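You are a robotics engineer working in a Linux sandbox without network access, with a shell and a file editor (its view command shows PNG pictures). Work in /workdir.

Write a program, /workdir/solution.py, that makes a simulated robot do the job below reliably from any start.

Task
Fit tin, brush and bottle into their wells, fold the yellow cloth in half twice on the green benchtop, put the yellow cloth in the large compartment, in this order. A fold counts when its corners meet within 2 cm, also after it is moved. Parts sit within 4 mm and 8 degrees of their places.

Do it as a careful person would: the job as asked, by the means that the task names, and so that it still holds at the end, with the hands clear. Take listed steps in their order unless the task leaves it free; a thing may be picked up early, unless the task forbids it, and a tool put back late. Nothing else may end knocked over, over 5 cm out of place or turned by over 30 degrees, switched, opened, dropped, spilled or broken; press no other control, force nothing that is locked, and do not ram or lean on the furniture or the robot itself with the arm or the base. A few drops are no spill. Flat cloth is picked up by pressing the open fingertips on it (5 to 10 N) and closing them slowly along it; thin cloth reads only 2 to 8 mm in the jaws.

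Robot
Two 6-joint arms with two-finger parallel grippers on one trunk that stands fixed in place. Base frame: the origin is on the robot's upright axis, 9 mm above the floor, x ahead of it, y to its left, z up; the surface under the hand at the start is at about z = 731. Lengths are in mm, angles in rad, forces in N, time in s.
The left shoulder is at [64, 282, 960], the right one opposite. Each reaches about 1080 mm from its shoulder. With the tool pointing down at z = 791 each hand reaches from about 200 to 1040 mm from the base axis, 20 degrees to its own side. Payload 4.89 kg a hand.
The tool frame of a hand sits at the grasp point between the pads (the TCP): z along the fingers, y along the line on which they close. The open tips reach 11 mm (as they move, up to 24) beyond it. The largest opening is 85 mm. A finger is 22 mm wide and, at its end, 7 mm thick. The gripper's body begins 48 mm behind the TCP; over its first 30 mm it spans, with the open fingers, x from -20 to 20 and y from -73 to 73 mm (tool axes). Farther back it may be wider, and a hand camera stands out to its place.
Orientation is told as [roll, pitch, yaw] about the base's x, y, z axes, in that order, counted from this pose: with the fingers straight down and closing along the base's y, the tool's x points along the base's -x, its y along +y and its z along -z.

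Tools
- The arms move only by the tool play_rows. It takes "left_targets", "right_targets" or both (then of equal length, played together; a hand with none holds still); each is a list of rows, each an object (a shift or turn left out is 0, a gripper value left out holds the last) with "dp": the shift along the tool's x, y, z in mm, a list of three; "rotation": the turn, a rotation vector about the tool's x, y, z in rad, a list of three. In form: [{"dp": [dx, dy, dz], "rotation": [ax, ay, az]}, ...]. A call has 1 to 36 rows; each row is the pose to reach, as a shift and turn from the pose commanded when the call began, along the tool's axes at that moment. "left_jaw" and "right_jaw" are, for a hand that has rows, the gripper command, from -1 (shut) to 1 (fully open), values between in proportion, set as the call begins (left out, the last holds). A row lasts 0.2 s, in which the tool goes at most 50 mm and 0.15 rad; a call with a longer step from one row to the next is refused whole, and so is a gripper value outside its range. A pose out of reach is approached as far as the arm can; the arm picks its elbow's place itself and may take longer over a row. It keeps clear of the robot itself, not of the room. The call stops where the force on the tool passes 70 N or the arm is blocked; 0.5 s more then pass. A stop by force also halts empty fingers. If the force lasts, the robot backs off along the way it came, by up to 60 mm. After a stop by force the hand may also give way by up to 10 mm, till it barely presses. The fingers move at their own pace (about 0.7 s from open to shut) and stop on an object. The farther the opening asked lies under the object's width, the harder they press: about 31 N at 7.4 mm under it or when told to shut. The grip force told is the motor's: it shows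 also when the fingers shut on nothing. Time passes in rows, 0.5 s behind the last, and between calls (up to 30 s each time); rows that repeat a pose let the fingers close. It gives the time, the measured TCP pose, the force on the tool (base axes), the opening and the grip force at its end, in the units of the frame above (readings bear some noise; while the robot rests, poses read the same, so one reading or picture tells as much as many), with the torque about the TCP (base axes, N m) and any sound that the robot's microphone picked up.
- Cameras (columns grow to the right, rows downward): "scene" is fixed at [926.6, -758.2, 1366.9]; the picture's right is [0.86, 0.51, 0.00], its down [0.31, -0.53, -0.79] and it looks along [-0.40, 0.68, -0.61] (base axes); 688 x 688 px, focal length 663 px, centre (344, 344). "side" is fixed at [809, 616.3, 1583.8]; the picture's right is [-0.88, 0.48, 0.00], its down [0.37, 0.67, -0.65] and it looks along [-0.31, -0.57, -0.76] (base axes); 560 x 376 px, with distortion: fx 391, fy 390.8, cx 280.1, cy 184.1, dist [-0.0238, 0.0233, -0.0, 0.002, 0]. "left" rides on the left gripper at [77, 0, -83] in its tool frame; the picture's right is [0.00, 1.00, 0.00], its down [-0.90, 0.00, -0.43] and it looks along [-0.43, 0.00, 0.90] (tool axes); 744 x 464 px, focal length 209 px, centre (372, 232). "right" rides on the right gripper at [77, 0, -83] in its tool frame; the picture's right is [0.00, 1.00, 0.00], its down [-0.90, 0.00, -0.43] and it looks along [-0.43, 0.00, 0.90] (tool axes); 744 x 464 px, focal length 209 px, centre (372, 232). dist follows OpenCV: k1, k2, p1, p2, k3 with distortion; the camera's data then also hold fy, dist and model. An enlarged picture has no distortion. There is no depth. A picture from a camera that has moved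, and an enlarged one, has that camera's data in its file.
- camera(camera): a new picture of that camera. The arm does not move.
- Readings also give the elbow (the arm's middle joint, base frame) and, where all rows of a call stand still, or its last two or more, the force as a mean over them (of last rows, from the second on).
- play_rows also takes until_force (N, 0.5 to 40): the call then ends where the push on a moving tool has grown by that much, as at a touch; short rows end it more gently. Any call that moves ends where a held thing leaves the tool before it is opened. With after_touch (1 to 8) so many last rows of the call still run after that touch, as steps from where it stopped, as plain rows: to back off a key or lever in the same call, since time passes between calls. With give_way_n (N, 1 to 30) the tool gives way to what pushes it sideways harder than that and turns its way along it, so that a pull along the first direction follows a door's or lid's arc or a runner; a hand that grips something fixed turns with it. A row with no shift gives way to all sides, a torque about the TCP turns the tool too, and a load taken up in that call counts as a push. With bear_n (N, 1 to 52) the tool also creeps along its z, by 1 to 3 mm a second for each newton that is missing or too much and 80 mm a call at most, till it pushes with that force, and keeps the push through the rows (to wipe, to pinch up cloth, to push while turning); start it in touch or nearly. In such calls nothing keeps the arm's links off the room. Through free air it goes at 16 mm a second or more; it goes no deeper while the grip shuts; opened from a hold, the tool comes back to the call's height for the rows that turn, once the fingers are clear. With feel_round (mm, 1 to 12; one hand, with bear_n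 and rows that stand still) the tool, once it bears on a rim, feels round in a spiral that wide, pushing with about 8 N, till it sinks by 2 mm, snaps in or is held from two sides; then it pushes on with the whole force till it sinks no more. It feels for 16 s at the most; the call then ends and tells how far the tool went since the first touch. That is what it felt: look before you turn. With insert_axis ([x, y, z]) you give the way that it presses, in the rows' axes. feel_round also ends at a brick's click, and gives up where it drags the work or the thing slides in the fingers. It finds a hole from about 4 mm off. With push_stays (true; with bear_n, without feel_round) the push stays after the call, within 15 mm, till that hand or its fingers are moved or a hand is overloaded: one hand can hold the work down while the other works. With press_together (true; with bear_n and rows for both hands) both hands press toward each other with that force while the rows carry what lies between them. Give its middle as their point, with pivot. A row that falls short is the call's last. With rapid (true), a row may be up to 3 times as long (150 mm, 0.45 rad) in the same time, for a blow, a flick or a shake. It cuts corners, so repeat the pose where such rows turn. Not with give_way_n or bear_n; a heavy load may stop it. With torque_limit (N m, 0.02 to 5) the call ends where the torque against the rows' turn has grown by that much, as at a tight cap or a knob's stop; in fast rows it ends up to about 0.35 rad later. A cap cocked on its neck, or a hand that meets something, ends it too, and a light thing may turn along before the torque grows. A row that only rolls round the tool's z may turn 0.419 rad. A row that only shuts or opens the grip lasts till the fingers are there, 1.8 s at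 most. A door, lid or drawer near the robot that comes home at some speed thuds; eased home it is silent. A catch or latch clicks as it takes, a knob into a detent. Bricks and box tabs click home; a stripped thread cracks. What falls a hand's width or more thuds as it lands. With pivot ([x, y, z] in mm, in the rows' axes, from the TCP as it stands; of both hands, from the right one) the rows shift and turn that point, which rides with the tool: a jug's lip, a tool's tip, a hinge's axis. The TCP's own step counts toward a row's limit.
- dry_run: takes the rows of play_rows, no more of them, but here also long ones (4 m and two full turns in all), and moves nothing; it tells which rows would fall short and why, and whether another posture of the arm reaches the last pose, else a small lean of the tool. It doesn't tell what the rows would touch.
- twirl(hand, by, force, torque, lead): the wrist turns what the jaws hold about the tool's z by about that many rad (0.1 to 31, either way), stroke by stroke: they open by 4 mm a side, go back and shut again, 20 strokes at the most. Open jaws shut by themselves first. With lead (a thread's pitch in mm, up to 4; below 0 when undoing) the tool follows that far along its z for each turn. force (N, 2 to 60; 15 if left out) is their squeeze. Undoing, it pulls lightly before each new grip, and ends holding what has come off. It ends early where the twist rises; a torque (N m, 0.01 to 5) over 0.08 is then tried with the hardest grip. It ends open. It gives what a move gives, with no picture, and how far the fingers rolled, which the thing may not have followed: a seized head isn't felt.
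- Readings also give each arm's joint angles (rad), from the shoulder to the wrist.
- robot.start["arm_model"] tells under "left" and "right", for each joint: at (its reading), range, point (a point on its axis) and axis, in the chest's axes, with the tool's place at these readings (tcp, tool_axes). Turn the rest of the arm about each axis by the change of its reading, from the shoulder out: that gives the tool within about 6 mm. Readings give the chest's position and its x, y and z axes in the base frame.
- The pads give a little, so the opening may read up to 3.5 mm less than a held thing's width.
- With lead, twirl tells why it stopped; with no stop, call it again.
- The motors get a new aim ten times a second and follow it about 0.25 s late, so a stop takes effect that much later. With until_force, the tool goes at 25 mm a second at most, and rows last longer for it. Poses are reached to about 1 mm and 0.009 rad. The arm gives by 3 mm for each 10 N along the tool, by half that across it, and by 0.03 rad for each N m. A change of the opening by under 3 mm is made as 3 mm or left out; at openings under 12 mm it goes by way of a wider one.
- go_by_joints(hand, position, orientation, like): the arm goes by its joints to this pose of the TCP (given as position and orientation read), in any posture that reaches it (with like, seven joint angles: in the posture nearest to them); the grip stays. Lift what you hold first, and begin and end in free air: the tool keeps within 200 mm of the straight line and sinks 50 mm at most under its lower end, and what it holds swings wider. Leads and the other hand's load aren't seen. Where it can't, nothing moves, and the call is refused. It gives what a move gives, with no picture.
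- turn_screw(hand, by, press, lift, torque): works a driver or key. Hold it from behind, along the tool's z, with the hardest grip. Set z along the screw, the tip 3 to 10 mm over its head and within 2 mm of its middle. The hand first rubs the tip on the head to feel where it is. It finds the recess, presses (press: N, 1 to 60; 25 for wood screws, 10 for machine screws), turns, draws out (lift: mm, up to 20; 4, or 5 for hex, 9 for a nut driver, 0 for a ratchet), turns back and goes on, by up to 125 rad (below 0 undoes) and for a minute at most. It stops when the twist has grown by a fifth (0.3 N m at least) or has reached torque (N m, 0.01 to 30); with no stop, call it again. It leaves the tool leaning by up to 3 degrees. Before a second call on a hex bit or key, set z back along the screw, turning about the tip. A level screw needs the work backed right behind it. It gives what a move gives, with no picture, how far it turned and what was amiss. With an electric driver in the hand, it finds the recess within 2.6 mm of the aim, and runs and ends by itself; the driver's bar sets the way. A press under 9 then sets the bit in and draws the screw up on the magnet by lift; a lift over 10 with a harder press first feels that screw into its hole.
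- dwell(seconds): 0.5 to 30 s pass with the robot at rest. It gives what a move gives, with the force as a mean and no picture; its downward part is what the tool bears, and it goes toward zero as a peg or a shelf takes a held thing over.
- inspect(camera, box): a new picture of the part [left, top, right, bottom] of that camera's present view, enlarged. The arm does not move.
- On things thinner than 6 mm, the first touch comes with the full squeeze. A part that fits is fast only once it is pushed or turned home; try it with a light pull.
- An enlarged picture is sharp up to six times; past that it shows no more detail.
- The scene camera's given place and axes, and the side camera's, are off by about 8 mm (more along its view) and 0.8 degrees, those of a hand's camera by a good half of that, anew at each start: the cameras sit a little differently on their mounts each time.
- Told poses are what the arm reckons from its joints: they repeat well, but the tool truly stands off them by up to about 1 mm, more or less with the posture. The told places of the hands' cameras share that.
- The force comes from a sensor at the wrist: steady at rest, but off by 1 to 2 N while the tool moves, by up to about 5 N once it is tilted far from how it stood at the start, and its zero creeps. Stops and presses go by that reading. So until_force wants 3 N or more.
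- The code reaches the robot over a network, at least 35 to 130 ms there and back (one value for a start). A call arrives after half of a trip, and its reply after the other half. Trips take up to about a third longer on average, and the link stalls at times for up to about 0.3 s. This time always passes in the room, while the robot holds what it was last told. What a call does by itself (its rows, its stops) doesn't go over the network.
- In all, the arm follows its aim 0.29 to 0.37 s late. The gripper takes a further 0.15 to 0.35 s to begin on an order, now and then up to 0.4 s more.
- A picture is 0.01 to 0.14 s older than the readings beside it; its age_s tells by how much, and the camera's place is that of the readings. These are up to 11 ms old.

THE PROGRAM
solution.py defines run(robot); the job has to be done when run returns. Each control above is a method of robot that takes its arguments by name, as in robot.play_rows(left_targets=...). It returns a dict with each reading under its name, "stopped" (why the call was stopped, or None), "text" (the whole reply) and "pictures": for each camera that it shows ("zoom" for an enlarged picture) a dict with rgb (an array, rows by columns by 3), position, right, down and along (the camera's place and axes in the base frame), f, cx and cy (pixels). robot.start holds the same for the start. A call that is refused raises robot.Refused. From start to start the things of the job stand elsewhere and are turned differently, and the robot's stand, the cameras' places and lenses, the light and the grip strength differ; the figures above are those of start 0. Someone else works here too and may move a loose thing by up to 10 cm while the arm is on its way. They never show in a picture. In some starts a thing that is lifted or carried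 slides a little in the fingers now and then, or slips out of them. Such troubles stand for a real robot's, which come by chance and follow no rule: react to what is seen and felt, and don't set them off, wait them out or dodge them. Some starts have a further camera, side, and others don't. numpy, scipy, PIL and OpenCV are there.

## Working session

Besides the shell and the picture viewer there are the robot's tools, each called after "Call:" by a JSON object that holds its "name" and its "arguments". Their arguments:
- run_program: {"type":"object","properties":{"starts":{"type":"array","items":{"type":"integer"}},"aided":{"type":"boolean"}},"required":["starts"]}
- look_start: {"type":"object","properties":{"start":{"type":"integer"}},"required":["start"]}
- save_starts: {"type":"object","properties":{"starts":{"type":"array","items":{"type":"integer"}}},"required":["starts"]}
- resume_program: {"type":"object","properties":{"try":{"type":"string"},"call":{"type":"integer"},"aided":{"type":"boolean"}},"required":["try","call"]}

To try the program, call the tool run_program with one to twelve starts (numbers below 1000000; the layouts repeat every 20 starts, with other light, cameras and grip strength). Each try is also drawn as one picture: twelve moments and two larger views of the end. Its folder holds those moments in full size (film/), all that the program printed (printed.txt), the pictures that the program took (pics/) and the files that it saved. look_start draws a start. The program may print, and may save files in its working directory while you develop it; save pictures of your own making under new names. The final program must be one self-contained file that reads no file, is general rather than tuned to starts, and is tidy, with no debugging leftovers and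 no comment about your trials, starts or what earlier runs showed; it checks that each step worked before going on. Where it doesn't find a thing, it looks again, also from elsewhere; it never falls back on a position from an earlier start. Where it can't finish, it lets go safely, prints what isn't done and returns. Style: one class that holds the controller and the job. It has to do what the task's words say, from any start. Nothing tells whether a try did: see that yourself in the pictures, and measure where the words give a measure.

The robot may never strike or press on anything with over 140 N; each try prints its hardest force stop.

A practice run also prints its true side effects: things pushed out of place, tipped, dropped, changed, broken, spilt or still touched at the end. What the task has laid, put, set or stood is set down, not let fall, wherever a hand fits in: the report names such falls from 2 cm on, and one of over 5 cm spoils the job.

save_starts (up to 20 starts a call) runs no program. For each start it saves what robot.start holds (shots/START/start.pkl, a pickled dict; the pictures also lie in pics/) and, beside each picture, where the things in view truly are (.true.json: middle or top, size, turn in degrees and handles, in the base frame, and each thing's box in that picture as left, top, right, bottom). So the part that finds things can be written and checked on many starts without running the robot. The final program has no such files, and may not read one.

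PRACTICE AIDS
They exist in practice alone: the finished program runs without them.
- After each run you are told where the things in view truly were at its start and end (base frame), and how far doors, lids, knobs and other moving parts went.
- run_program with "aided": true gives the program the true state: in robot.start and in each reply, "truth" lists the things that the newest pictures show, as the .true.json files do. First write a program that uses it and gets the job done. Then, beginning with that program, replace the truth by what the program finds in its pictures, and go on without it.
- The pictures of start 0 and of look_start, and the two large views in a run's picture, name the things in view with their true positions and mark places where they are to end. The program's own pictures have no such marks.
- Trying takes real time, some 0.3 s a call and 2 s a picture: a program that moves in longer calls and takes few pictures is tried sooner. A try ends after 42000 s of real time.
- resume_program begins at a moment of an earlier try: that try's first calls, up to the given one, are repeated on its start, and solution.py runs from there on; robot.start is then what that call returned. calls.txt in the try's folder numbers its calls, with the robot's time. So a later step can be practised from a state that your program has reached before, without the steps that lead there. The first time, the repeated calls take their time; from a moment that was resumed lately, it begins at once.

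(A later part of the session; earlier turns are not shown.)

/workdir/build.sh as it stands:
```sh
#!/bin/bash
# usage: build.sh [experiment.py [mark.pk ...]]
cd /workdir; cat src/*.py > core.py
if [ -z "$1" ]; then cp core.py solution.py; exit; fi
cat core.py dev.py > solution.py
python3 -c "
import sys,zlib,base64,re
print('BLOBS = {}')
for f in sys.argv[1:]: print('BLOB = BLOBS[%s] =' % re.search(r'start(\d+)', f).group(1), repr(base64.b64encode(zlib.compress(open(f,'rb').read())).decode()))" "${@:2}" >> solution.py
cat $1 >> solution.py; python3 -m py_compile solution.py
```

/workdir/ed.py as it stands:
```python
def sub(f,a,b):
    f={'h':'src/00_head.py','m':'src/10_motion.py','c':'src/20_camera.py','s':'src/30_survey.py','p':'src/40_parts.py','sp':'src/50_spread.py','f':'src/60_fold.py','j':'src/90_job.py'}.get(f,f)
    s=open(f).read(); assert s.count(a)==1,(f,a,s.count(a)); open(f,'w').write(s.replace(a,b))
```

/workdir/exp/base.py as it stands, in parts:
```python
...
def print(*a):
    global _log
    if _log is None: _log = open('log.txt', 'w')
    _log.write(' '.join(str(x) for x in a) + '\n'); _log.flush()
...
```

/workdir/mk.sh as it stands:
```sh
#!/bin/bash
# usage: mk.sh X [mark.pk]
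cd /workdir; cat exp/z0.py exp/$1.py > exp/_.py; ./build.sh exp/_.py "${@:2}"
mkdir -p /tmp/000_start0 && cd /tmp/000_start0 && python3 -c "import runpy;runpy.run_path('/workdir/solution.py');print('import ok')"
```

```bash
cd /workdir && cp -r src src_old_113 && python3 - <<'E'
from ed import sub
sub('f','strength > 6 * np.median','strength > 9 * np.median')
E
./build.sh && python3 names.py core.py; mkdir -p /tmp/x && cd /tmp/x && python3 -c "import runpy;runpy.run_path('/workdir/solution.py');print('import ok')"; cd /workdir; grep -n "9 \* np.median" solution.py; wc solution.py; cat exp/z0.py exp/z3.py; cat dev.py; cat rep.sh
```

```text
undefined attrs []
unused methods ['__init__', 'run']
undefined names ['trouble']
unused top ['run']
import ok
1404:            lines |= strength > 9 * np.median(strength[depth > 4])
 1521  9605 84269 solution.py
import os
RUN = int(os.path.basename(os.getcwd())[:3]); START = int(os.path.basename(os.getcwd()).split('start')[1])
def tovu(s, p): return turned(np.asarray(p)[..., :2] - s.T[:2], -s.T[2])
def own(s): return np.array(s.true('cloth')['own_corners'])
def now(s): return f"[{s.robot.n} {s.reading['time']:.0f}s]"
def fmt(P): return ' '.join('(%d %d %d)' % tuple(np.round(x)) for x in P)
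def vuz(s): c = own(s); return np.column_stack([tovu(s, c), c[:, 2] - s.bench_z])
def R(s, tag):
    if not getattr(s, 'folding', 0): return
    p = vuz(s)[s.order]; base = p[0, :2].copy()
    if s.folding == 1: p[:2, :2] -= base; p[2:, :2] -= p[3, :2].copy(); log('REL', tag, fmt(p), 'base', base.round())
    else: p[:, :2] = turned(p[:, :2] - p[0, :2], np.pi / 4 - bearing(p[:, :2].mean(0) - tovu(s, s.true('cloth')['centre']))); log('REL', tag, fmt(p), 'xy %d' % norm(p[:, None, :2] - p[None, :, :2]).max(), '3d %d' % norm(p[:, None] - p[None]).max(), 'base', base.round())
def _sv(s, *a): t = s.true('benchtop'); s.T = vec(*t['top'][:2], np.radians(t['yaw'] + 90))
before('survey', _sv); after('survey', lambda s, r: (log('places', s.places, 'z err %.1f' % (s.bench_z - s.true('benchtop')['top'][2])), s.mark('survey')))
def _fo(s, r, view, image, outline, place, z, spans):
    if spans == (8, 4, 2): log('    fit dz %.1f share %.2f' % (r[1] - z, r[3]))
after('fit_outline', _fo)
trace('locate', 'fit_part', 'take', 'carry', 'lower_into_well', 'sits_in_well', 'stand_up', 'set_aside', 'search', 'nudge')
after('lying_place', lambda s, r, name, *a: r is not None and log('LYING', r, s.tell(name)))
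after('calibrate', lambda s, r, h: r or log('CALIBRATION FAILED', h))
def _mb(s, r):
    t = s.true('care box'); log(now(s), 'box', s.box, 'err', (placed(BOX_MIDDLE, s.box) - t['centre'][:2]).round(1))
after('measure_box', _mb)
def _see(s, r, *a):
    outline = r[0]; cs, stray = s.cloth_corners(outline)
    pickle.dump(dict(outline=outline, own=own(s), z=s.bench_z, view=s.robot.n, stage=s.stage, open=s.true('cloth')['lies_open'], let_go_at=s.let_go_at), open(f'o{s.robot.n:03d}.pk', 'wb'))
    log('SEE', now(s), fmt(vuz(s)), 'open', s.true('cloth')['lies_open'], 'quad', norm(cs - np.roll(cs, -1, 0)).round(), 'stray %.0f' % stray, np.round([-depth_inside(outline, c) for c in cs]) if stray < 50 else '')
after('see_cloth', _see)
def _pp(s, r, hand, point, *a):
    d = norm(own(s)[:, :2] - point); s.picks = dict(getattr(s, 'picks', None) or {}, **{hand: '%s%d:%d' % (hand[0], d.argmin(), d.min())})
after('pinch_pose', _pp)
def _pinch(s, r, G, *a):
    if getattr(s, 'folding', 0): pass
    else: log('  pinch', [(getattr(s, 'picks', None) or {}).get(h) for h in G], [s.opening(h) for h in G])
after('pinch', _pinch)
after('lay_out', lambda s, r: log('  lay_out', r, np.round(norm(s.let_go_at[0] - s.let_go_at[-1]))))
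after('trail', lambda s, r, *a: log('  trail')); after('iron', lambda s, r, *a: log('  iron'))
def _spread(s, *a): s.folding = 0; s.picks = {}
before('spread', _spread); before('shake_out', lambda s: (_spread(s), log('REOPEN')))
def _flat(s, r, *a):
    s.cycle = getattr(s, 'cycle', -1) + 1
    if r is not None: s.corners = r; s.mark(f'flat{s.cycle}')
after('spread', _flat)
def _b1(s, c, *a):
    s.folding = 1; s.corners = c; o = own(s)[:, :2]; s.order = [int(norm(o - c[i]).argmin()) for i in (2, 3, 0, 1)]
def _b2(s, c, *a): s.corners = c; s.mark(f'once{s.cycle}'); s.folding = 2; s.own0 = vuz(s)[s.order]
before('halve', _b1); before('quartering_paths', _b2)
for _n in ('halve', 'quarter'): after(_n, lambda s, r, *a: R(s, 'fold%d' % s.folding) if r else log('LOST'))
def inhand(s):
    q = s.where('left'); A = tool_axes(q); return (own(s)[s.order[2:]] - q[:3]) @ A - (0, 0, 23.8)
after('scoop', lambda s, *a: (log('WIDTHS', [s.opening(h) for h in HANDS], fmt(inhand(s)))))
before('release', lambda s, *a: (R(s, 'down'), getattr(s, 'folding', 0) and log('W', [s.opening(h) for h in HANDS])))
after('draw_in', lambda s, r, *a: R(s, 'stowed'))
after('judge_fold', lambda s, r, *a: (R(s, 'judged'), log('JUDGE %.1f' % r[1])))
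def _curl(s, r, hand, corner, cs): t = own(s); t = t[norm(t[:, :2] - corner).argmin()]; log('ABOVE', hand, s.robot.n, 'curl %.1f' % r, 'z %.0f' % (t[2] - s.bench_z), 'in %.0f' % ((corner - t[:2]) @ cs))
after('curl', _curl)
def _st(s, c, *a): s.corners = c; s.mark(f'twice{s.cycle}')
before('stow', _st); after('stow', lambda s, r, *a: (log('STOW', r, now(s)), s.mark(f'boxed{s.cycle}')))
before('pack_cloth', lambda s: s.mark('parts'))
def verdict(s):
    for name in PARTS:
        t = s.true(name); log('VERDICT', name, (vec(*t['centre'][:2]) - s.well(name)[:2]).round(1), 'foot %.0f' % (t['foot_top_z'][0] - s.bench_z), 'tilt', t['tilt'])
after('pat', lambda s, r, *a: R(s, 'patted'))
T0 = time.time()
def _cap(s, *a):
    if time.time() - T0 > 3300: raise RuntimeError('time cap')
before('see_cloth', _cap)
@guarded
def run(s):
    try: s.run()
    finally: verdict(s); R(s, 'final')


# ---------------- development harness (not part of the final program)
import pickle, time, traceback, functools, base64, zlib
np.set_printoptions(precision=2, suppress=True, linewidth=220)
_LOG = open('log.txt', 'w')
def log(*a):
    _LOG.write(' '.join(str(x) for x in a) + '\n'); _LOG.flush()
def brief(x):
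    if isinstance(x, dict) and 'image' in x: return f"<view {x.get('n')}>"
    if isinstance(x, dict): return '{' + ', '.join(f'{k}:{brief(v)}' for k, v in x.items()) + '}'
    if isinstance(x, np.ndarray): return str(x).replace('\n', '') if x.size <= 16 else f'<{x.shape}>'
    if isinstance(x, (tuple, list)): return '(' + ', '.join(brief(v) for v in x[:8]) + ')'
    if isinstance(x, (float, np.floating)): return '%.2f' % x
    if callable(x): return 'fn'
    return str(x)
class Spy:
    def __init__(s, robot):
        s.robot = robot; s.start = robot.start; s.Refused = robot.Refused; s.n = 0; s.truth = {}; s.pic = None; s.note(robot.start)
    def note(s, r):
        for x in r.get('truth') or []: s.truth[x['name']] = x
        if r.get('pictures'): s.pic = list(r['pictures'].values())[0]
    def __getattr__(s, name):
        def call(**kw):
            r = getattr(s.robot, name)(**kw); s.n += 1; s.note(r)
            if r.get('stopped') and 'as much as was asked' not in r['stopped']: log('   STOP', s.n, r['stopped'])
            extra = [l for l in r['text'].split('\n') if 'sound' in l or 'heard' in l or 'short' in l or 'felt' in l]
            if extra and name != 'dry_run': log('   TEXT', s.n, [l[:10] + l[l.find('('):][:75] if '(' in l else l for l in extra])
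            return r
        return call
class Dev(BootCareJob):
    depth = 0
    def __init__(s, robot):
        super().__init__(Spy(robot))
    def state(s): return {k: v for k, v in s.__dict__.items() if k not in ('robot', 'reading', 'depth') and not callable(v)}
    def mark(s, tag):
        pickle.dump(dict(state=s.state(), call=s.robot.n, start={k: ({c: {a: (b if a != 'rgb' else b.shape) for a, b in p.items()} for c, p in v.items()} if k == 'pictures' else v) for k, v in s.robot.start.items() if k in ('arm_model', 'pictures')}), open(f'mark_{tag}.pk', 'wb')); log('MARK', tag, 'call', s.robot.n)
    def restore(s, blob):
        d = pickle.loads(zlib.decompress(base64.b64decode(blob))); s.__dict__.update(d['state'])
        st = dict(s.robot.start); st['arm_model'] = d['start']['arm_model']
        st['pictures'] = {c: dict(p, rgb=np.zeros(p['rgb'], np.uint8)) for c, p in d['start']['pictures'].items()}
        s.robot.start = st
        s.reading = s.robot.dwell(seconds=0.5)
    def look(s, hand, *a, **k):
        v = super().look(hand, *a, **k); v['n'] = s.robot.n
        cv2.imwrite(f'v{s.robot.n:03d}.png', s.robot.pic['rgb'][:, :, ::-1])
        pickle.dump(dict(view={k: x for k, x in v.items() if k != 'image'}, truth=dict(s.robot.truth), state=s.state(), where={h: s.where(h) for h in HANDS}, width={h: s.opening(h) for h in HANDS}), open(f'v{s.robot.n:03d}.pkl', 'wb'))
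        return v
    def true(s, key):
        for n, t in s.robot.truth.items():
            if key in n: return t
    def tell(s, key):
        t = s.true(key)
        return '' if not t else str({k: t[k] for k in ('centre', 'yaw', 'tilt', 'own_corners', 'lies_open', 'top_z', 'top') if k in t}).replace('.0', '').replace("'", '')
def trace(*names):
    for name in names:
        def make(name, f):
            @functools.wraps(f)
            def g(s, *a, **k):
                s.depth += 1
                try: r = f(s, *a, **k)
                finally: s.depth -= 1
                key = next((x for x in a if isinstance(x, str) and x in PARTS), None)
                log(' ' * s.depth + f"[{s.robot.n} {s.reading['time']:.0f}s] {name}({', '.join(brief(x) for x in a)}) -> {brief(r)}", s.tell(key) if key else '')
                return r
            return g
        setattr(Dev, name, make(name, getattr(Dev, name)))
def guarded(f):
    def run(robot):
        s = Dev(robot); t = time.time()
        try: f(s)
        except Exception: log(traceback.format_exc()); print(traceback.format_exc().strip().split('\n')[-1][:200])
        log('END', s.reading['time'], 'real', time.time() - t, 'cpu', time.process_time())
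    return run
def cheat(s):
    t = s.true('benchtop'); s.bench_z = t['top'][2]; a = np.radians(t['yaw'] + 90)
    s.bench = placed(rectangle((345, 610)), vec(*t['top'][:2], a))
    s.box = vec(*(vec(*s.true('care box')['centre'][:2]) + 103 * heading(a)), a)
    s.T = vec(*t['top'][:2], a)
def tplace(s, name):
    t = s.true(name); return vec(*t['centre'][:2], np.radians(t['yaw']))
def after(name, g):
    f = getattr(Dev, name)
    def w(s, *a, **k):
        r = f(s, *a, **k); g(s, r, *a); return r
    setattr(Dev, name, w)
def before(name, g):
    f = getattr(Dev, name)
    def w(s, *a, **k):
        g(s, *a); return f(s, *a, **k)
    setattr(Dev, name, w)
for d in runs/$1_start*; do echo "== $d  sees: $(grep -c SEE $d/log.txt) $(grep END $d/log.txt | cut -c1-22)"; grep -E "ABOVE|REL (judged)|JUDGE|LOST|Trace|Error|REOPEN" $d/log.txt | sed -e 's/base.*//' -e 's/ABOVE \(.\)[a-z]* [0-9]* curl/A\1/' -e 's/ in -*[0-9]*$//' -e 's/REL judged//' | cut -c1-100 | tr '\n' '|' | sed -e 's/|JUDGE/ J/g' -e 's/|A/ A/g' | tr '|' '\n'; done
```

```bash
cd /workdir && ./mk.sh z3
```

```text
import ok
```

Call:
{"name": "run_program", "arguments": {"starts": [60,61,62,63,64,65,66,67,68,69,70,71], "aided": true}}

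```text
start 60: the program ran to its end; ended at 1084 s after 423 calls; force stops 0; side effects: none; picture: runs/114_start60/film.png
truly, at the start (base frame, mm): red balm tin middle [557.0, 405.0, 743.0], turned 30.0 degrees; boot brush middle [581.0, 296.0, 745.0], turned 75.0 degrees; small oil bottle middle [532.0, 163.0, 764.0], turned -27.0 degrees; yellow cloth middle [764.0, 230.0, 752.0], its own corners [[713.0, 371.0, 736.0], [737.0, 219.0, 731.0], [889.0, 146.0, 731.0], [675.0, 188.0, 731.0]], 28% lying open; green benchtop top [816.0, -4.0, 731.0], turned -86.0 degrees; large compartment top [644.0, -351.0, 735.0], turned -86.0 degrees; black care box middle [684.0, -348.0, 746.0], turned -86.0 degrees
truly, at the end (base frame, mm): red balm tin middle [791.0, -326.0, 761.0], turned -57.0 degrees; boot brush middle [828.0, -397.0, 763.0], turned -62.0 degrees; small oil bottle middle [860.0, -458.0, 782.0], turned -140.0 degrees; yellow cloth middle [689.0, -462.0, 739.0], its own corners [[588.0, -436.0, 741.0], [588.0, -441.0, 739.0], [584.0, -440.0, 752.0], [586.0, -438.0, 746.0]], 26% lying open; green benchtop top [816.0, -4.0, 731.0], turned -86.0 degrees; large compartment top [696.0, -452.0, 735.0], turned -62.0 degrees

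start 61: the program ran to its end; ended at 701 s after 261 calls; force stops 0; side effects: none; picture: runs/114_start61/film.png
truly, at the start (base frame, mm): red balm tin middle [582.0, 324.0, 751.0], turned -137.0 degrees; boot brush middle [585.0, -10.0, 752.0], turned 22.0 degrees; small oil bottle middle [558.0, 186.0, 771.0], turned -73.0 degrees; yellow cloth middle [742.0, 256.0, 756.0], its own corners [[762.0, 377.0, 739.0], [712.0, 272.0, 739.0], [797.0, 130.0, 739.0], [655.0, 283.0, 739.0]], 29% lying open; green benchtop top [836.0, -50.0, 738.0], turned -84.0 degrees; large compartment top [674.0, -403.0, 742.0], turned -84.0 degrees; black care box middle [714.0, -399.0, 753.0], turned -84.0 degrees
truly, at the end (base frame, mm): red balm tin middle [809.0, -322.0, 769.0], turned 123.0 degrees; boot brush middle [818.0, -401.0, 770.0], turned -85.0 degrees; small oil bottle middle [825.0, -469.0, 789.0], turned 162.0 degrees; yellow cloth middle [667.0, -402.0, 747.0], its own corners [[588.0, -332.0, 745.0], [584.0, -334.0, 745.0], [589.0, -336.0, 758.0], [590.0, -334.0, 755.0]], 25% lying open; green benchtop top [836.0, -50.0, 738.0], turned -84.0 degrees; large compartment top [674.0, -403.0, 742.0], turned -84.0 degrees

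start 62: the program ran to its end; ended at 870 s after 358 calls; force stops 0; side effects: none; picture: runs/114_start62/film.png
truly, at the start (base frame, mm): red balm tin middle [628.0, 229.0, 752.0], turned -89.0 degrees; boot brush middle [532.0, -122.0, 753.0], turned -160.0 degrees; small oil bottle middle [511.0, -32.0, 772.0], turned 55.0 degrees; yellow cloth middle [776.0, -64.0, 760.0], its own corners [[734.0, 43.0, 740.0], [759.0, -67.0, 740.0], [892.0, -172.0, 740.0], [702.0, -55.0, 742.0]], 27% lying open; green benchtop top [758.0, -275.0, 739.0], turned -103.0 degrees; large compartment top [494.0, -558.0, 743.0], turned -103.0 degrees; black care box middle [533.0, -567.0, 754.0], turned -103.0 degrees
truly, at the end (base frame, mm): red balm tin middle [648.0, -523.0, 770.0], turned 134.0 degrees; boot brush middle [631.0, -602.0, 771.0], turned 77.0 degrees; small oil bottle middle [616.0, -669.0, 790.0], turned -76.0 degrees; yellow cloth middle [491.0, -556.0, 748.0], its own corners [[435.0, -463.0, 745.0], [439.0, -469.0, 756.0], [441.0, -464.0, 755.0], [438.0, -465.0, 748.0]], 26% lying open; green benchtop top [758.0, -275.0, 739.0], turned -103.0 degrees; large compartment top [494.0, -558.0, 743.0], turned -103.0 degrees; black care box middle [533.0, -567.0, 754.0], turned -103.0 degrees

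start 63: the program ran to its end; ended at 1232 s after 480 calls; force stops 0; side effects: none; picture: runs/114_start63/film.png
truly, at the start (base frame, mm): red balm tin middle [546.0, 24.0, 762.0], turned 173.0 degrees; boot brush middle [417.0, 266.0, 764.0], turned 143.0 degrees; small oil bottle middle [392.0, 361.0, 783.0], turned -53.0 degrees; yellow cloth middle [626.0, 223.0, 769.0], its own corners [[606.0, 377.0, 754.0], [635.0, 222.0, 751.0], [730.0, 125.0, 751.0], [541.0, 222.0, 753.0]], 29% lying open; green benchtop top [684.0, -5.0, 750.0], turned -85.0 degrees; large compartment top [521.0, -357.0, 754.0], turned -85.0 degrees; black care box middle [561.0, -353.0, 765.0], turned -85.0 degrees
truly, at the end (base frame, mm): red balm tin middle [658.0, -275.0, 780.0], turned 52.0 degrees; boot brush middle [665.0, -356.0, 782.0], turned -85.0 degrees; small oil bottle middle [671.0, -425.0, 801.0], turned 113.0 degrees; yellow cloth middle [518.0, -358.0, 758.0], its own corners [[438.0, -289.0, 755.0], [443.0, -293.0, 768.0], [443.0, -286.0, 764.0], [441.0, -289.0, 764.0]], 26% lying open; green benchtop top [684.0, -5.0, 750.0], turned -85.0 degrees; large compartment top [522.0, -357.0, 754.0], turned -84.0 degrees

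start 64: the program ran to its end; ended at 1309 s after 489 calls; force stops 0; side effects: none; picture: runs/114_start64/film.png
truly, at the start (base frame, mm): red balm tin middle [556.0, 440.0, 747.0], turned -161.0 degrees; boot brush middle [556.0, 287.0, 749.0], turned -55.0 degrees; small oil bottle middle [489.0, 173.0, 768.0], turned 25.0 degrees; yellow cloth middle [721.0, 323.0, 760.0], its own corners [[708.0, 441.0, 735.0], [710.0, 316.0, 735.0], [813.0, 251.0, 739.0], [683.0, 329.0, 739.0]], 18% lying open; green benchtop top [815.0, 97.0, 735.0], turned -83.0 degrees; large compartment top [663.0, -260.0, 739.0], turned -83.0 degrees; black care box middle [703.0, -255.0, 750.0], turned -83.0 degrees
truly, at the end (base frame, mm): red balm tin middle [797.0, -175.0, 765.0], turned -99.0 degrees; boot brush middle [807.0, -253.0, 767.0], turned 97.0 degrees; small oil bottle middle [815.0, -323.0, 786.0], turned -101.0 degrees; yellow cloth middle [658.0, -255.0, 744.0], its own corners [[580.0, -184.0, 755.0], [578.0, -187.0, 746.0], [582.0, -182.0, 748.0], [585.0, -184.0, 751.0]], 26% lying open; green benchtop top [815.0, 97.0, 735.0], turned -83.0 degrees; large compartment top [663.0, -260.0, 739.0], turned -83.0 degrees

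start 65: the program ran to its end; ended at 859 s after 366 calls; force stops 0; side effects: care cloth on the floor; picture: runs/114_start65/film.png
truly, at the start (base frame, mm): red balm tin middle [408.0, 463.0, 745.0], turned -81.0 degrees; boot brush middle [518.0, 260.0, 746.0], turned 65.0 degrees; small oil bottle middle [447.0, 398.0, 765.0], turned -127.0 degrees; yellow cloth middle [661.0, 397.0, 750.0], its own corners [[655.0, 551.0, 733.0], [651.0, 394.0, 733.0], [760.0, 289.0, 733.0], [572.0, 398.0, 737.0]], 31% lying open; green benchtop top [769.0, 146.0, 732.0], turned -78.0 degrees; large compartment top [650.0, -222.0, 736.0], turned -78.0 degrees; black care box middle [689.0, -214.0, 747.0], turned -78.0 degrees
truly, at the end (base frame, mm): red balm tin middle [774.0, -125.0, 763.0], turned 165.0 degrees; boot brush middle [792.0, -204.0, 764.0], turned -77.0 degrees; small oil bottle middle [807.0, -271.0, 783.0], turned 147.0 degrees; yellow cloth middle [488.0, -618.0, 5.0], its own corners [[556.0, -705.0, -7.0], [599.0, -569.0, 36.0], [399.0, -748.0, 0.0], [469.0, -638.0, -2.0]], 30% lying open; green benchtop top [769.0, 146.0, 732.0], turned -78.0 degrees; large compartment top [649.0, -221.0, 736.0], turned -78.0 degrees
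Stopped, as the cloth was not found. Not done: folding the cloth twice, putting it into the large compartment.

start 66: the program ran to its end; ended at 103 s after 45 calls; force stops 0; side effects: none; picture: runs/114_start66/film.png
truly, at the start (base frame, mm): red balm tin middle [578.0, 584.0, 743.0], turned 2.0 degrees; boot brush middle [542.0, 415.0, 745.0], turned -42.0 degrees; small oil bottle middle [530.0, 292.0, 764.0], turned -160.0 degrees; yellow cloth middle [712.0, 398.0, 749.0], its own corners [[642.0, 492.0, 732.0], [693.0, 392.0, 732.0], [860.0, 345.0, 732.0], [628.0, 363.0, 732.0]], 30% lying open; green benchtop top [827.0, 205.0, 731.0], turned -77.0 degrees; large compartment top [712.0, -166.0, 735.0], turned -77.0 degrees; black care box middle [751.0, -157.0, 746.0], turned -77.0 degrees
truly, at the end (base frame, mm): red balm tin middle [578.0, 584.0, 743.0], turned 2.0 degrees; boot brush middle [542.0, 415.0, 745.0], turned -42.0 degrees; small oil bottle middle [530.0, 292.0, 764.0], turned -160.0 degrees; yellow cloth middle [712.0, 398.0, 749.0], its own corners [[642.0, 492.0, 732.0], [693.0, 392.0, 732.0], [860.0, 345.0, 732.0], [628.0, 363.0, 732.0]], 30% lying open; green benchtop top [827.0, 205.0, 731.0], turned -77.0 degrees; large compartment top [712.0, -166.0, 735.0], turned -77.0 degrees
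Stopped, as the right camera could not be calibrated. Not done: fitting the tin into its well, fitting the brush into its well, fitting the bottle into its well, folding the cloth twice, putting it into the large compartment.

start 67: the program ran to its end; ended at 757 s after 293 calls; force stops 0; side effects: none; picture: runs/114_start67/film.png
truly, at the start (base frame, mm): red balm tin middle [418.0, 394.0, 745.0], turned -27.0 degrees; boot brush middle [400.0, 174.0, 746.0], turned -174.0 degrees; small oil bottle middle [362.0, 95.0, 765.0], turned -62.0 degrees; yellow cloth middle [579.0, 266.0, 754.0], its own corners [[534.0, 379.0, 734.0], [537.0, 259.0, 733.0], [706.0, 198.0, 733.0], [491.0, 245.0, 734.0]], 28% lying open; green benchtop top [666.0, 54.0, 732.0], turned -81.0 degrees; large compartment top [526.0, -307.0, 736.0], turned -81.0 degrees; black care box middle [565.0, -301.0, 747.0], turned -81.0 degrees
truly, at the end (base frame, mm): red balm tin middle [657.0, -217.0, 763.0], turned -165.0 degrees; boot brush middle [669.0, -295.0, 764.0], turned 99.0 degrees; small oil bottle middle [681.0, -364.0, 783.0], turned 170.0 degrees; yellow cloth middle [520.0, -307.0, 740.0], its own corners [[436.0, -247.0, 741.0], [432.0, -249.0, 740.0], [429.0, -249.0, 748.0], [434.0, -246.0, 742.0]], 26% lying open; green benchtop top [666.0, 54.0, 732.0], turned -81.0 degrees; large compartment top [526.0, -307.0, 736.0], turned -81.0 degrees; cone spring middle [714.0, -920.0, 763.0], turned -81.0 degrees

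start 68: the program ran to its end; ended at 1240 s after 483 calls; force stops 0; side effects: none; picture: runs/114_start68/film.png
truly, at the start (base frame, mm): red balm tin middle [549.0, 269.0, 748.0], turned 10.0 degrees; boot brush middle [524.0, 158.0, 750.0], turned -5.0 degrees; small oil bottle middle [576.0, -37.0, 769.0], turned -52.0 degrees; yellow cloth middle [734.0, 53.0, 755.0], its own corners [[790.0, 193.0, 737.0], [728.0, 49.0, 737.0], [802.0, -89.0, 737.0], [638.0, 93.0, 737.0]], 32% lying open; green benchtop top [739.0, -168.0, 736.0], turned -102.0 degrees; large compartment top [479.0, -455.0, 740.0], turned -102.0 degrees; black care box middle [518.0, -463.0, 751.0], turned -102.0 degrees
truly, at the end (base frame, mm): red balm tin middle [632.0, -418.0, 766.0], turned -138.0 degrees; boot brush middle [616.0, -496.0, 768.0], turned -102.0 degrees; small oil bottle middle [602.0, -563.0, 787.0], turned -179.0 degrees; yellow cloth middle [480.0, -463.0, 745.0], its own corners [[420.0, -377.0, 741.0], [422.0, -377.0, 746.0], [423.0, -372.0, 743.0], [421.0, -379.0, 742.0]], 24% lying open; green benchtop top [739.0, -168.0, 736.0], turned -102.0 degrees; large compartment top [479.0, -455.0, 740.0], turned -102.0 degrees; black care box middle [518.0, -463.0, 751.0], turned -102.0 degrees

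start 69: the program ran to its end; ended at 1170 s after 470 calls; force stops 0; side effects: none; picture: runs/114_start69/film.png
truly, at the start (base frame, mm): red balm tin middle [491.0, 303.0, 749.0], turned -18.0 degrees; boot brush middle [509.0, 181.0, 751.0], turned -135.0 degrees; small oil bottle middle [426.0, -58.0, 770.0], turned -17.0 degrees; yellow cloth middle [691.0, 160.0, 757.0], its own corners [[706.0, 282.0, 738.0], [652.0, 162.0, 743.0], [747.0, 19.0, 738.0], [602.0, 196.0, 738.0]], 30% lying open; green benchtop top [727.0, -160.0, 737.0], turned -96.0 degrees; large compartment top [501.0, -475.0, 741.0], turned -96.0 degrees; black care box middle [541.0, -478.0, 752.0], turned -96.0 degrees
truly, at the end (base frame, mm): red balm tin middle [649.0, -421.0, 767.0], turned 114.0 degrees; boot brush middle [642.0, -501.0, 769.0], turned 84.0 degrees; small oil bottle middle [636.0, -570.0, 788.0], turned 117.0 degrees; yellow cloth middle [499.0, -474.0, 745.0], its own corners [[436.0, -391.0, 745.0], [435.0, -389.0, 748.0], [431.0, -392.0, 750.0], [433.0, -392.0, 742.0]], 24% lying open; green benchtop top [727.0, -160.0, 737.0], turned -96.0 degrees; large compartment top [501.0, -475.0, 741.0], turned -96.0 degrees; black care box middle [541.0, -478.0, 752.0], turned -96.0 degrees

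start 70: the program ran to its end; ended at 1516 s after 593 calls; force stops 0; side effects: none; picture: runs/114_start70/film.png
truly, at the start (base frame, mm): red balm tin middle [568.0, 313.0, 757.0], turned -148.0 degrees; boot brush middle [477.0, 149.0, 758.0], turned -110.0 degrees; small oil bottle middle [481.0, -33.0, 777.0], turned -100.0 degrees; yellow cloth middle [687.0, 252.0, 764.0], its own corners [[662.0, 369.0, 745.0], [666.0, 253.0, 745.0], [794.0, 146.0, 745.0], [590.0, 246.0, 745.0]], 29% lying open; green benchtop top [740.0, -72.0, 744.0], turned -92.0 degrees; large compartment top [536.0, -401.0, 748.0], turned -92.0 degrees; black care box middle [576.0, -402.0, 759.0], turned -92.0 degrees
truly, at the end (base frame, mm): red balm tin middle [682.0, -337.0, 775.0], turned 85.0 degrees; boot brush middle [679.0, -417.0, 776.0], turned 88.0 degrees; small oil bottle middle [677.0, -486.0, 795.0], turned 139.0 degrees; yellow cloth middle [539.0, -396.0, 753.0], its own corners [[477.0, -310.0, 762.0], [472.0, -314.0, 753.0], [471.0, -313.0, 752.0], [478.0, -318.0, 761.0]], 26% lying open; green benchtop top [740.0, -72.0, 744.0], turned -92.0 degrees; large compartment top [536.0, -401.0, 748.0], turned -92.0 degrees

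start 71: the program ran to its end; ended at 918 s after 345 calls; force stops 0; side effects: none; picture: runs/114_start71/film.png
truly, at the start (base frame, mm): red balm tin middle [584.0, 553.0, 749.0], turned 93.0 degrees; boot brush middle [572.0, 142.0, 750.0], turned 104.0 degrees; small oil bottle middle [523.0, 289.0, 769.0], turned 174.0 degrees; yellow cloth middle [732.0, 376.0, 761.0], its own corners [[670.0, 472.0, 737.0], [728.0, 362.0, 737.0], [844.0, 292.0, 742.0], [680.0, 380.0, 748.0]], 19% lying open; green benchtop top [807.0, 65.0, 736.0], turned -85.0 degrees; large compartment top [640.0, -285.0, 740.0], turned -85.0 degrees; black care box middle [680.0, -281.0, 751.0], turned -85.0 degrees
truly, at the end (base frame, mm): red balm tin middle [777.0, -205.0, 767.0], turned 160.0 degrees; boot brush middle [784.0, -285.0, 768.0], turned -85.0 degrees; small oil bottle middle [789.0, -352.0, 787.0], turned 41.0 degrees; yellow cloth middle [635.0, -289.0, 745.0], its own corners [[550.0, -224.0, 743.0], [551.0, -225.0, 744.0], [552.0, -222.0, 749.0], [558.0, -229.0, 753.0]], 26% lying open; green benchtop top [807.0, 65.0, 736.0], turned -85.0 degrees; large compartment top [640.0, -285.0, 740.0], turned -85.0 degrees
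```

```bash
cd /workdir && bash rep.sh 114; grep -n "box " runs/114_start60/log.txt | cut -c1-120; cat runs/114_start66/log.txt | cut -c1-200; tail -32 runs/114_start65/log.txt | cut -c1-220
```

```text
== runs/114_start60  sees: 13 END 1083.5 real 1534.4
Al 3.1 z 0 Ar 13.9 z 9 Al 2.2 z 0 Ar 6.2 z 7
 (0 0 7) (5 -2 14) (13 -2 10) (0 0 0)  J -7.9
 (0 0 3) (5 -1 9) (5 1 14) (8 6 17) xy 9 3d 17  J -11.0
 (0 0 8) (4 -3 10) (4 0 15) (3 3 21) xy 5 3d 13  J -7.8
== runs/114_start61  sees: 8 END 701.5 real 1044.46
Al 3.1 z 1 Ar 5.1 z 1
 (0 0 1) (6 -1 3) (7 3 2) (0 0 1)  J -2.6
 (0 0 1) (6 -2 2) (3 -4 13) (4 0 16) xy 6 3d 15  J -10.1
 (0 0 7) (2 -4 7) (0 -6 17) (-2 -5 20) xy 5 3d 14  J -7.3
== runs/114_start62  sees: 12 END 869.6 real 1351.63
Al 13.2 z 10 Al 15.2 z 8 Al 14.4 z 8 Al 5.5 z 0 Ar 4.9 z 0
 (0 0 2) (-2 -7 16) (2 -1 14) (0 0 12)  J -8.4
 (0 0 0) (-1 -3 2) (5 -1 12) (2 3 14) xy 6 3d 13  J -8.4
 (0 0 6) (-1 -3 8) (1 -6 16) (-5 -5 16) xy 7 3d 13  J -5.1
== runs/114_start63  sees: 19 END 1232.1 real 2030.1
Al 7.4 z 1 Ar 2.5 z 4
 (0 0 9) (9 -10 4) (18 1 15) (0 0 1)  J 1.4
 (0 0 2) (10 -13 2) (-1 6 5) (3 6 13) xy 21 3d 22  J -5.8
 (0 0 11) (11 -17 6) (-6 -3 10) (-8 -4 18) xy 22 3d 25  J 7.5
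REOPEN Al 3.3 z 1 Ar 2.6 z 1
 (0 0 1) (-2 -4 16) (3 1 17) (0 0 10)  J -6.8
 (0 0 1) (3 0 7) (5 3 8) (0 4 12) xy 5 3d 11  J -5.8
 (0 0 5) (0 -3 14) (3 -5 14) (-4 -5 18) xy 7 3d 14  J -3.9
== runs/114_start64  sees: 19 END 1308.8 real 2152.0
Al 11.9 z 1 Ar 5.4 z 2
 (0 0 7) (-5 -3 20) (-5 4 1) (0 0 1)  J -7.9
 (0 0 1) (2 2 7) (7 10 12) (2 12 12) xy 12 3d 16  J -8.1
 (0 0 8) (-3 -5 19) (-7 -6 18) (-15 1 16) xy 15 3d 17  J 5.0
REOPEN Al 6.3 z 1 Ar 19.3 z 16 Al 4.8 z 1 Ar 8.5 z 6
 (0 0 7) (5 -3 15) (10 15 1) (0 0 6)  J 1.8
 (0 0 6) (6 -2 12) (3 -3 13) (4 4 18) xy 7 3d 13  J -10.7
 (0 0 12) (5 -4 14) (3 -7 17) (3 -2 21) xy 7 3d 9  J -7.2
== runs/114_start65  sees: 5 END 859.0 real 1012.63
== runs/114_start66  sees: 0 END 102.5 real 78.6056
== runs/114_start67  sees: 9 END 756.6 real 1164.66
Al 4.7 z 2 Ar 27.7 z 19 Al 4.5 z 0 Ar 2.9 z 0
 (0 0 3) (2 -2 8) (9 -1 10) (0 0 0)  J -5.0
 (0 0 1) (3 -2 1) (2 0 2) (5 5 10) xy 8 3d 12  J -11.2
 (0 0 7) (1 -4 8) (3 -3 9) (1 3 15) xy 7 3d 10  J -11.0
== runs/114_start68  sees: 18 END 1240.1 real 1824.7
Al 14.2 z 12 Al 5.7 z 1 Ar 22.2 z 15 Al 15.5 z 7 Al 21.8 z 17 Al 9.5 z 6 Ar 6.3 z 1
 (0 0 1) (-2 2 1) (6 3 13) (0 0 12)  J -6.7
 (0 0 1) (-1 3 2) (6 8 1) (7 9 2) xy 11 3d 11  J -6.1
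 (0 0 5) (-2 -1 6) (5 -2 7) (0 -2 10) xy 7 3d 7  J -4.2
== runs/114_start69  sees: 16 END 1169.6 real 1940.7
Al 2.6 z 1 Ar 5.1 z 3
 (0 0 2) (2 -4 12) (3 2 3) (0 0 1)  J -8.3
 (0 0 1) (3 2 2) (7 5 6) (5 9 12) xy 9 3d 14  J -9.1
 (0 0 5) (4 -7 6) (4 -1 7) (1 0 11) xy 8 3d 9  J 28.3
REOPEN Al 8.7 z 6 Ar 4.1 z 1
 (0 0 1) (0 3 3) (8 2 3) (0 0 1)  J -5.6
 (0 0 1) (3 1 2) (5 3 8) (8 7 10) xy 10 3d 13  J -11.7
 (0 0 5) (1 -3 8) (3 -2 11) (0 2 13) xy 5 3d 8  J -10.3
== runs/114_start70  sees: 26 END 1516.1 real 2471.0
Al 6.4 z 1 Ar 8.7 z 1
 (0 0 2) (-8 2 3) (-2 1 11) (0 0 9)  J -6.9
 (0 0 1) (-4 1 3) (3 5 4) (-3 6 6) xy 7 3d 8  J -4.6
 (0 0 5) (-1 -3 7) (4 -2 9) (-7 0 12) xy 10 3d 11  J 18.8
REOPEN Al 25.8 z 17 Al 25.9 z 18 Al 4.5 z 1 Ar 6.9 z 1
 (0 0 7) (0 2 9) (2 2 4) (0 0 4)  J -8.0
 (0 0 3) (1 1 5) (6 1 14) (2 -4 14) xy 7 3d 12  J -4.1
 (0 0 8) (-1 -1 9) (4 -6 18) (-4 -8 17) xy 8 3d 12  J -1.2
== runs/114_start71  sees: 12 END 918.2 real 1328.27
Al 4.1 z 1 Ar 17.9 z 14 Al 22.6 z 17 Al 10.3 z 1 Ar 11.3 z 6
 (0 0 6) (0 0 8) (1 3 13) (0 0 6)  J -9.2
 (0 0 2) (0 2 4) (7 5 7) (4 -1 11) xy 8 3d 9  J -9.8
 (0 0 7) (-1 -1 8) (2 -2 13) (-6 -7 17) xy 9 3d 13  J -3.4
9:[31 74s] box [ 785.97 -342.31    0.07] err [-0.8 -1.2]
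14:[41 94s] box [ 785.66 -342.14    0.07] err [-1.1 -1.1]
21:[63 153s] box [ 785.93 -342.22    0.07] err [-0.8 -1.2]
28:[81 197s] box [ 785.88 -342.28    0.07] err [-0.9 -1.3]
32:[85 205s] box [ 785.95 -342.4     0.07] err [-0.8 -1.4]
40:[104 243s] box [ 785.77 -342.4     0.07] err [-1.  -1.3]
47:[126 310s] box [ 785.99 -342.21    0.07] err [-0.8 -1.2]
51:[130 318s] box [ 785.8  -342.17    0.07] err [-1.  -1.2]
59:[149 369s] box [ 822.6  -386.21    0.49] err [-0.4 -0.5]
66:[169 419s] box [ 822.36 -386.45    0.49] err [-0.7 -0.7]
128:[402 1024s] box [ 822.56 -386.27    0.49] err [-0.5 -0.5]
133:[413 1068s] box [ 822.61 -386.23    0.49] err [-0.4 -0.5]
[7 16s] search(the box, fn, (<view 2>, <view 3>), right) -> [ 955.19 -794.73    0.25] 
[11 27s] search(the box, fn, (<view 9>), right) -> [ 928.67 -797.19   -2.91] 
[22 51s] search(the box, fn, (<view 20>), right) -> [ 930.55 -798.32   -2.92] 
CALIBRATION FAILED right
[33 75s] search(the box, fn, (<view 31>), right) -> [ 932.17 -797.66   -2.91] 
CALIBRATION FAILED right
[44 99s] search(the box, fn, (<view 42>), right) -> [ 930.01 -798.04   -2.92] 
CALIBRATION FAILED right
VERDICT tin [-367.1 1448.4] foot 0 tilt 0
VERDICT brush [-385.4 1201.3] foot 0 tilt 0
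VERDICT bottle [-382.1 1011.1] foot 0 tilt 0
END 102.5 real 78.60566735267639 cpu 3.473372764
 [217 500s] fit_part(tin, <view 217>, [ 774.88 -125.47    1.79], 18.00) -> [ 774.51 -125.41    2.31] {centre: [774, -125, 763], yaw: 165, tilt: 0}
[217 500s] sits_in_well(tin) -> True {centre: [774, -125, 763], yaw: 165, tilt: 0}
    fit dz -2.1 share 1.00
 [219 502s] fit_part(brush, <view 219>, [ 792.19 -203.57    1.79], 18.00) -> [ 792.22 -203.74    1.8 ] {centre: [792, -204, 764], yaw: -77, tilt: 0}
[219 502s] sits_in_well(brush) -> True {centre: [792, -204, 764], yaw: -77, tilt: 0}
    fit dz -1.1 share 1.00
 [221 504s] fit_part(bottle, <view 221>, [ 807.12 -270.94    1.79], 18.00) -> [ 807.35 -271.9     1.51] {centre: [807, -271, 783], yaw: 147, tilt: 0}
[221 504s] sits_in_well(bottle) -> True {centre: [807, -271, 783], yaw: 147, tilt: 0}
MARK parts call 221
SEE [225 512s] (-27 420 1) (-64 267 1) (21 142 1) (-140 287 5) open 0.31 quad [139. 309. 222. 114.] stray 25 [11. 19.  3. 13.]
  pinch ['l2:10'] [2.0]
  trail
SEE [238 542s] (28 132 39) (-111 94 1) (-128 -136 7) (-178 93 1) open 0.38 quad [189. 341. 109. 221.] stray 37 [13. 37. -1.  3.]
  pinch ['l3:3', 'r2:1'] [3.2, 1.6]
   STOP 246 stopped in row 13 (right hand): the held thing left the tool; the commanded pose is now the measured one
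  lay_out False 233.0
  trail
SEE [256 601s] (-108 -47 4) (-68 -69 1) (-183 28 1) (-121 227 27) open 0.46 quad [252. 301. 170. 359.] stray 81 
  pinch ['l3:20', 'r2:83'] [2.8, 3.6]
  lay_out True 266.0
SEE [275 643s] (-190 -112 5) (-96 -151 1) (-32 136 1) (-299 151 6) open 0.66 quad [183. 309. 235. 317.] stray 24 [ 6. -0. 11. 17.]
  pinch ['l2:2', 'r3:3'] [2.0, 4.8]
  lay_out True 264.0
SEE [294 694s] (20 -164 1) (37 147 1) (-275 159 1) (-281 -134 5) open 0.97 quad [301. 313. 317. 312.] stray 11 [8. 3. 7. 7.]
  iron
   STOP 308 stopped in row 14 (right hand): the held thing left the tool; the commanded pose is now the measured one
  iron
  iron
VERDICT tin [-0.9  0.5] foot 18 tilt 0
VERDICT brush [-0.2 -0.4] foot 18 tilt 0
VERDICT bottle [-0.1 -0.1] foot 18 tilt 0
END 859.0 real 1012.6394195556641 cpu 9.744691945
```

View /workdir/runs/114_start65/film.png

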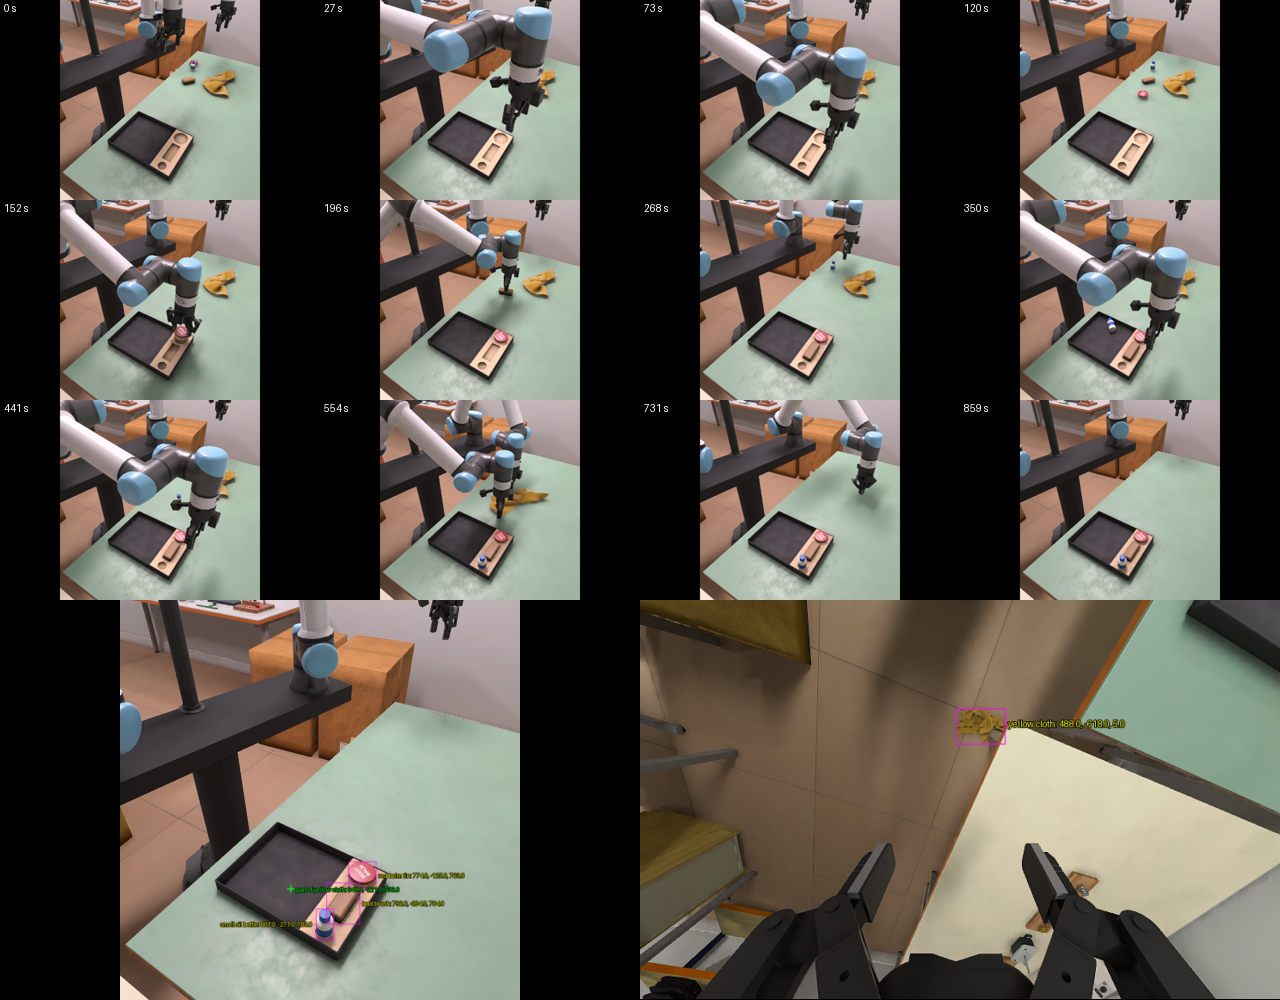

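```bash
cd /workdir && sed -n '292,312p' runs/114_start65/calls.txt | cut -c1-330; ls runs/114_start65/film runs/114_start65 | head -60; ls runs/114_start65/pics | tail -20
```

```text
292 694.1 s play_rows
293 694.1 s camera
294 694.3 s inspect
295 698.2 s play_rows
296 703.9 s play_rows
297 705.7 s play_rows
298 707.6 s play_rows
299 708.7 s play_rows
300 709.7 s play_rows
301 711.4 s play_rows
302 713.1 s play_rows
303 715.3 s play_rows
304 717.0 s play_rows
305 718.7 s play_rows
306 720.5 s play_rows
307 722.4 s play_rows
308 725.7 s play_rows
309 731.1 s play_rows
310 733.2 s play_rows
311 735.0 s play_rows
312 736.7 s play_rows
runs/114_start65:
calls.txt
film
film.png
log.txt
mark_parts.pk
mark_survey.pk
o225.pk
o238.pk
o256.pk
o275.pk
o294.pk
pics
printed.txt
solution.py
v002.pkl
v002.png
v003.pkl
v003.png
v009.pkl
v009.png
v011.pkl
v011.png
v013.pkl
v013.png
v015.pkl
v015.png
v017.pkl
v017.png
v020.pkl
v020.png
v022.pkl
v022.png
v024.pkl
v024.png
v026.pkl
v026.png
v028.pkl
v028.png
v031.pkl
v031.png
v034.pkl
v034.png
v035.pkl
v035.png
v040.pkl
v040.png
v049.pkl
v049.png
v051.pkl
v051.png
v052.pkl
v052.png
v055.pkl
v055.png
v068.pkl
v068.png
v070.pkl
v070.png
v072.pkl
382_left.json
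382_left.png
385_right.json
385_right.png
388_left.json
388_left.png
391_right.json
391_right.png
395_left.json
395_left.png
398_right.json
398_right.png
401_left.json
401_left.png
404_right.json
404_right.png
407_left.json
407_left.png
410_right.json
410_right.png
```

```bash
cd /workdir && ls runs/114_start66; cat mont.py; cat a16.py; ls exp
```

```text
calls.txt
film
film.png
log.txt
pics
printed.txt
solution.py
v002.pkl
v002.png
v003.pkl
v003.png
v009.pkl
v009.png
v011.pkl
v011.png
v013.pkl
v013.png
v015.pkl
v015.png
v017.pkl
v017.png
v019.pkl
v019.png
v020.pkl
v020.png
v022.pkl
v022.png
v024.pkl
v024.png
v026.pkl
v026.png
v028.pkl
v028.png
v030.pkl
v030.png
v031.pkl
v031.png
v033.pkl
v033.png
v035.pkl
v035.png
v037.pkl
v037.png
v039.pkl
v039.png
v041.pkl
v041.png
v042.pkl
v042.png
v044.pkl
v044.png
import sys, cv2, numpy as np, os
# usage: mont.py out cols width files...
out, cols, w = sys.argv[1], int(sys.argv[2]), int(sys.argv[3])
ims=[cv2.imread(f) for f in sys.argv[4:]]
h=max(int(i.shape[0]*w/i.shape[1]) for i in ims)
if os.environ.get('H'): h=int(os.environ['H'])
res=[]
for f,i in zip(sys.argv[4:],ims):
    k=min(w/i.shape[1],h/i.shape[0]); i=cv2.resize(i,None,fx=k,fy=k,interpolation=cv2.INTER_AREA)
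    c=np.zeros((h,w,3),np.uint8); i=i[:h,:w]; c[:i.shape[0],:i.shape[1]]=i
    cv2.putText(c,'/'.join(f.split('/')[-2:])[:-4].replace('start','s'),(4,14),0,.45,(0,0,255),1); res.append(c)
while len(res)%cols: res.append(res[0]*0)
cv2.imwrite(out,np.vstack([np.hstack(res[i:i+cols]) for i in range(0,len(res),cols)]),[cv2.IMWRITE_JPEG_QUALITY,88])
# collect halved / seen2 / end views of a run with judge measures
import sys, glob, re, pickle, numpy as np, cv2
from core import *
def job(state):
    s = BootCareJob.__new__(BootCareJob); s.__dict__.update(state); return s
def load(d, n):
    p = pickle.load(open(f'{d}/v{n:03d}.pkl', 'rb')); s = job(p['state']); v = p['view']
    rgb = cv2.imread(f'{d}/v{n:03d}.png')[:, :, ::-1]; v['image'] = s.balanced(rgb); v['rgb'] = rgb
    return s, v, p
def cases(run, tag):
    for d in sorted(glob.glob(f'runs/{run}_start*'), key=lambda x: int(x.split('start')[1])):
        L = open(d + '/log.txt').read().split('\n')
        for i, l in enumerate(L):
            if l.startswith(tag):
                j = max(k for k in range(i + 1) if L[k].startswith('SEE'))
                yield d, int(re.search(r'\[(\d+) ', L[j]).group(1)), l
def tile(s, v, middle, half, cell, z, pts=(), label=''):
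    col, P = s.plan_view(dict(v, image=np.float32(v['rgb'])), middle, half, z, cell)
    im = np.ascontiguousarray(np.uint8(np.clip(col * 200 / np.percentile(col[..., 0], 90), 0, 255))[:, :, ::-1])
    for p, c, r in pts:
        q = (np.asarray(p) - P[0, 0]) / cell; cv2.circle(im, (int(q[1]), int(q[0])), r, c, 1)
    im = np.ascontiguousarray(im[::-1, ::-1]); cv2.putText(im, label, (2, 12), 0, 0.42, (255, 255, 255), 1)
    return im
def sheet(T, cols, name):
    h, w = max(t.shape[0] for t in T), max(t.shape[1] for t in T)
    S = np.zeros((-(-len(T) // cols) * h, cols * w, 3), np.uint8)
    for i, t in enumerate(T): S[i // cols * h:i // cols * h + t.shape[0], i % cols * w:i % cols * w + t.shape[1]] = t
    cv2.imwrite(name, S)
if __name__ == '__main__':
    T = []
    for d, n, l in cases(sys.argv[1], 'REL ' + sys.argv[2]):
        s, v, p = load(d, n); o = pickle.load(open(f'{d}/o{n:03d}.pk', 'rb')); out = o['outline']
        c, stray = s.cloth_corners(out, 1.5 if sys.argv[2] == 'end' else 0)
        e = s.layer_edges(v, out); dep = np.array([depth_inside(c, x) for x in e]); i = norm(c - o['own'][:, :2].mean(0)).argmin(); near = norm(e - c[i]) < 60
        xy = re.search(r'xy \d+ 3d \d+', l).group(0)
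        print(d[9:], n, xy, 'i', i, 'sides', norm(c - np.roll(c, -1, 0)).round(), 'stray %.0f' % stray, 'blunt %.0f' % -depth_inside(out, c[i]), 'short %.0f' % dep[near].max(), 'deep %.0f' % dep.max())
        T.append(tile(s, v, c[i] - 30 * unit(c[i] - c.mean(0)), 45, 0.45, s.bench_z + 3, [(x, (0, 0, 255), 0) for x in e[len(out)::6]], d[14:] + ' ' + xy))
    sheet(T, 7, 'view/m.jpg')
_.py
b1.py
b2.py
base.py
c1.py
c2.py
c3.py
c4.py
c5.py
c6.py
cl.py
e1.py
e2.py
e3.py
f2.py
f3.py
g1.py
g2.py
g3.py
h1.py
h2.py
h3.py
h4.py
h5.py
i1.py
j1.py
j2.py
j3.py
j4.py
j5.py
j6.py
j7.py
j8.py
k1.py
m0.py
m1.py
m2.py
m3.py
m4.py
m5.py
m6.py
n0.py
n1.py
n2.py
n3.py
old_fold.txt
p1.py
p2.py
q0.py
q1.py
r1.py
s1.py
s2.py
t1.py
v0.py
z0.py
z1.py
z2.py
z3.py
```

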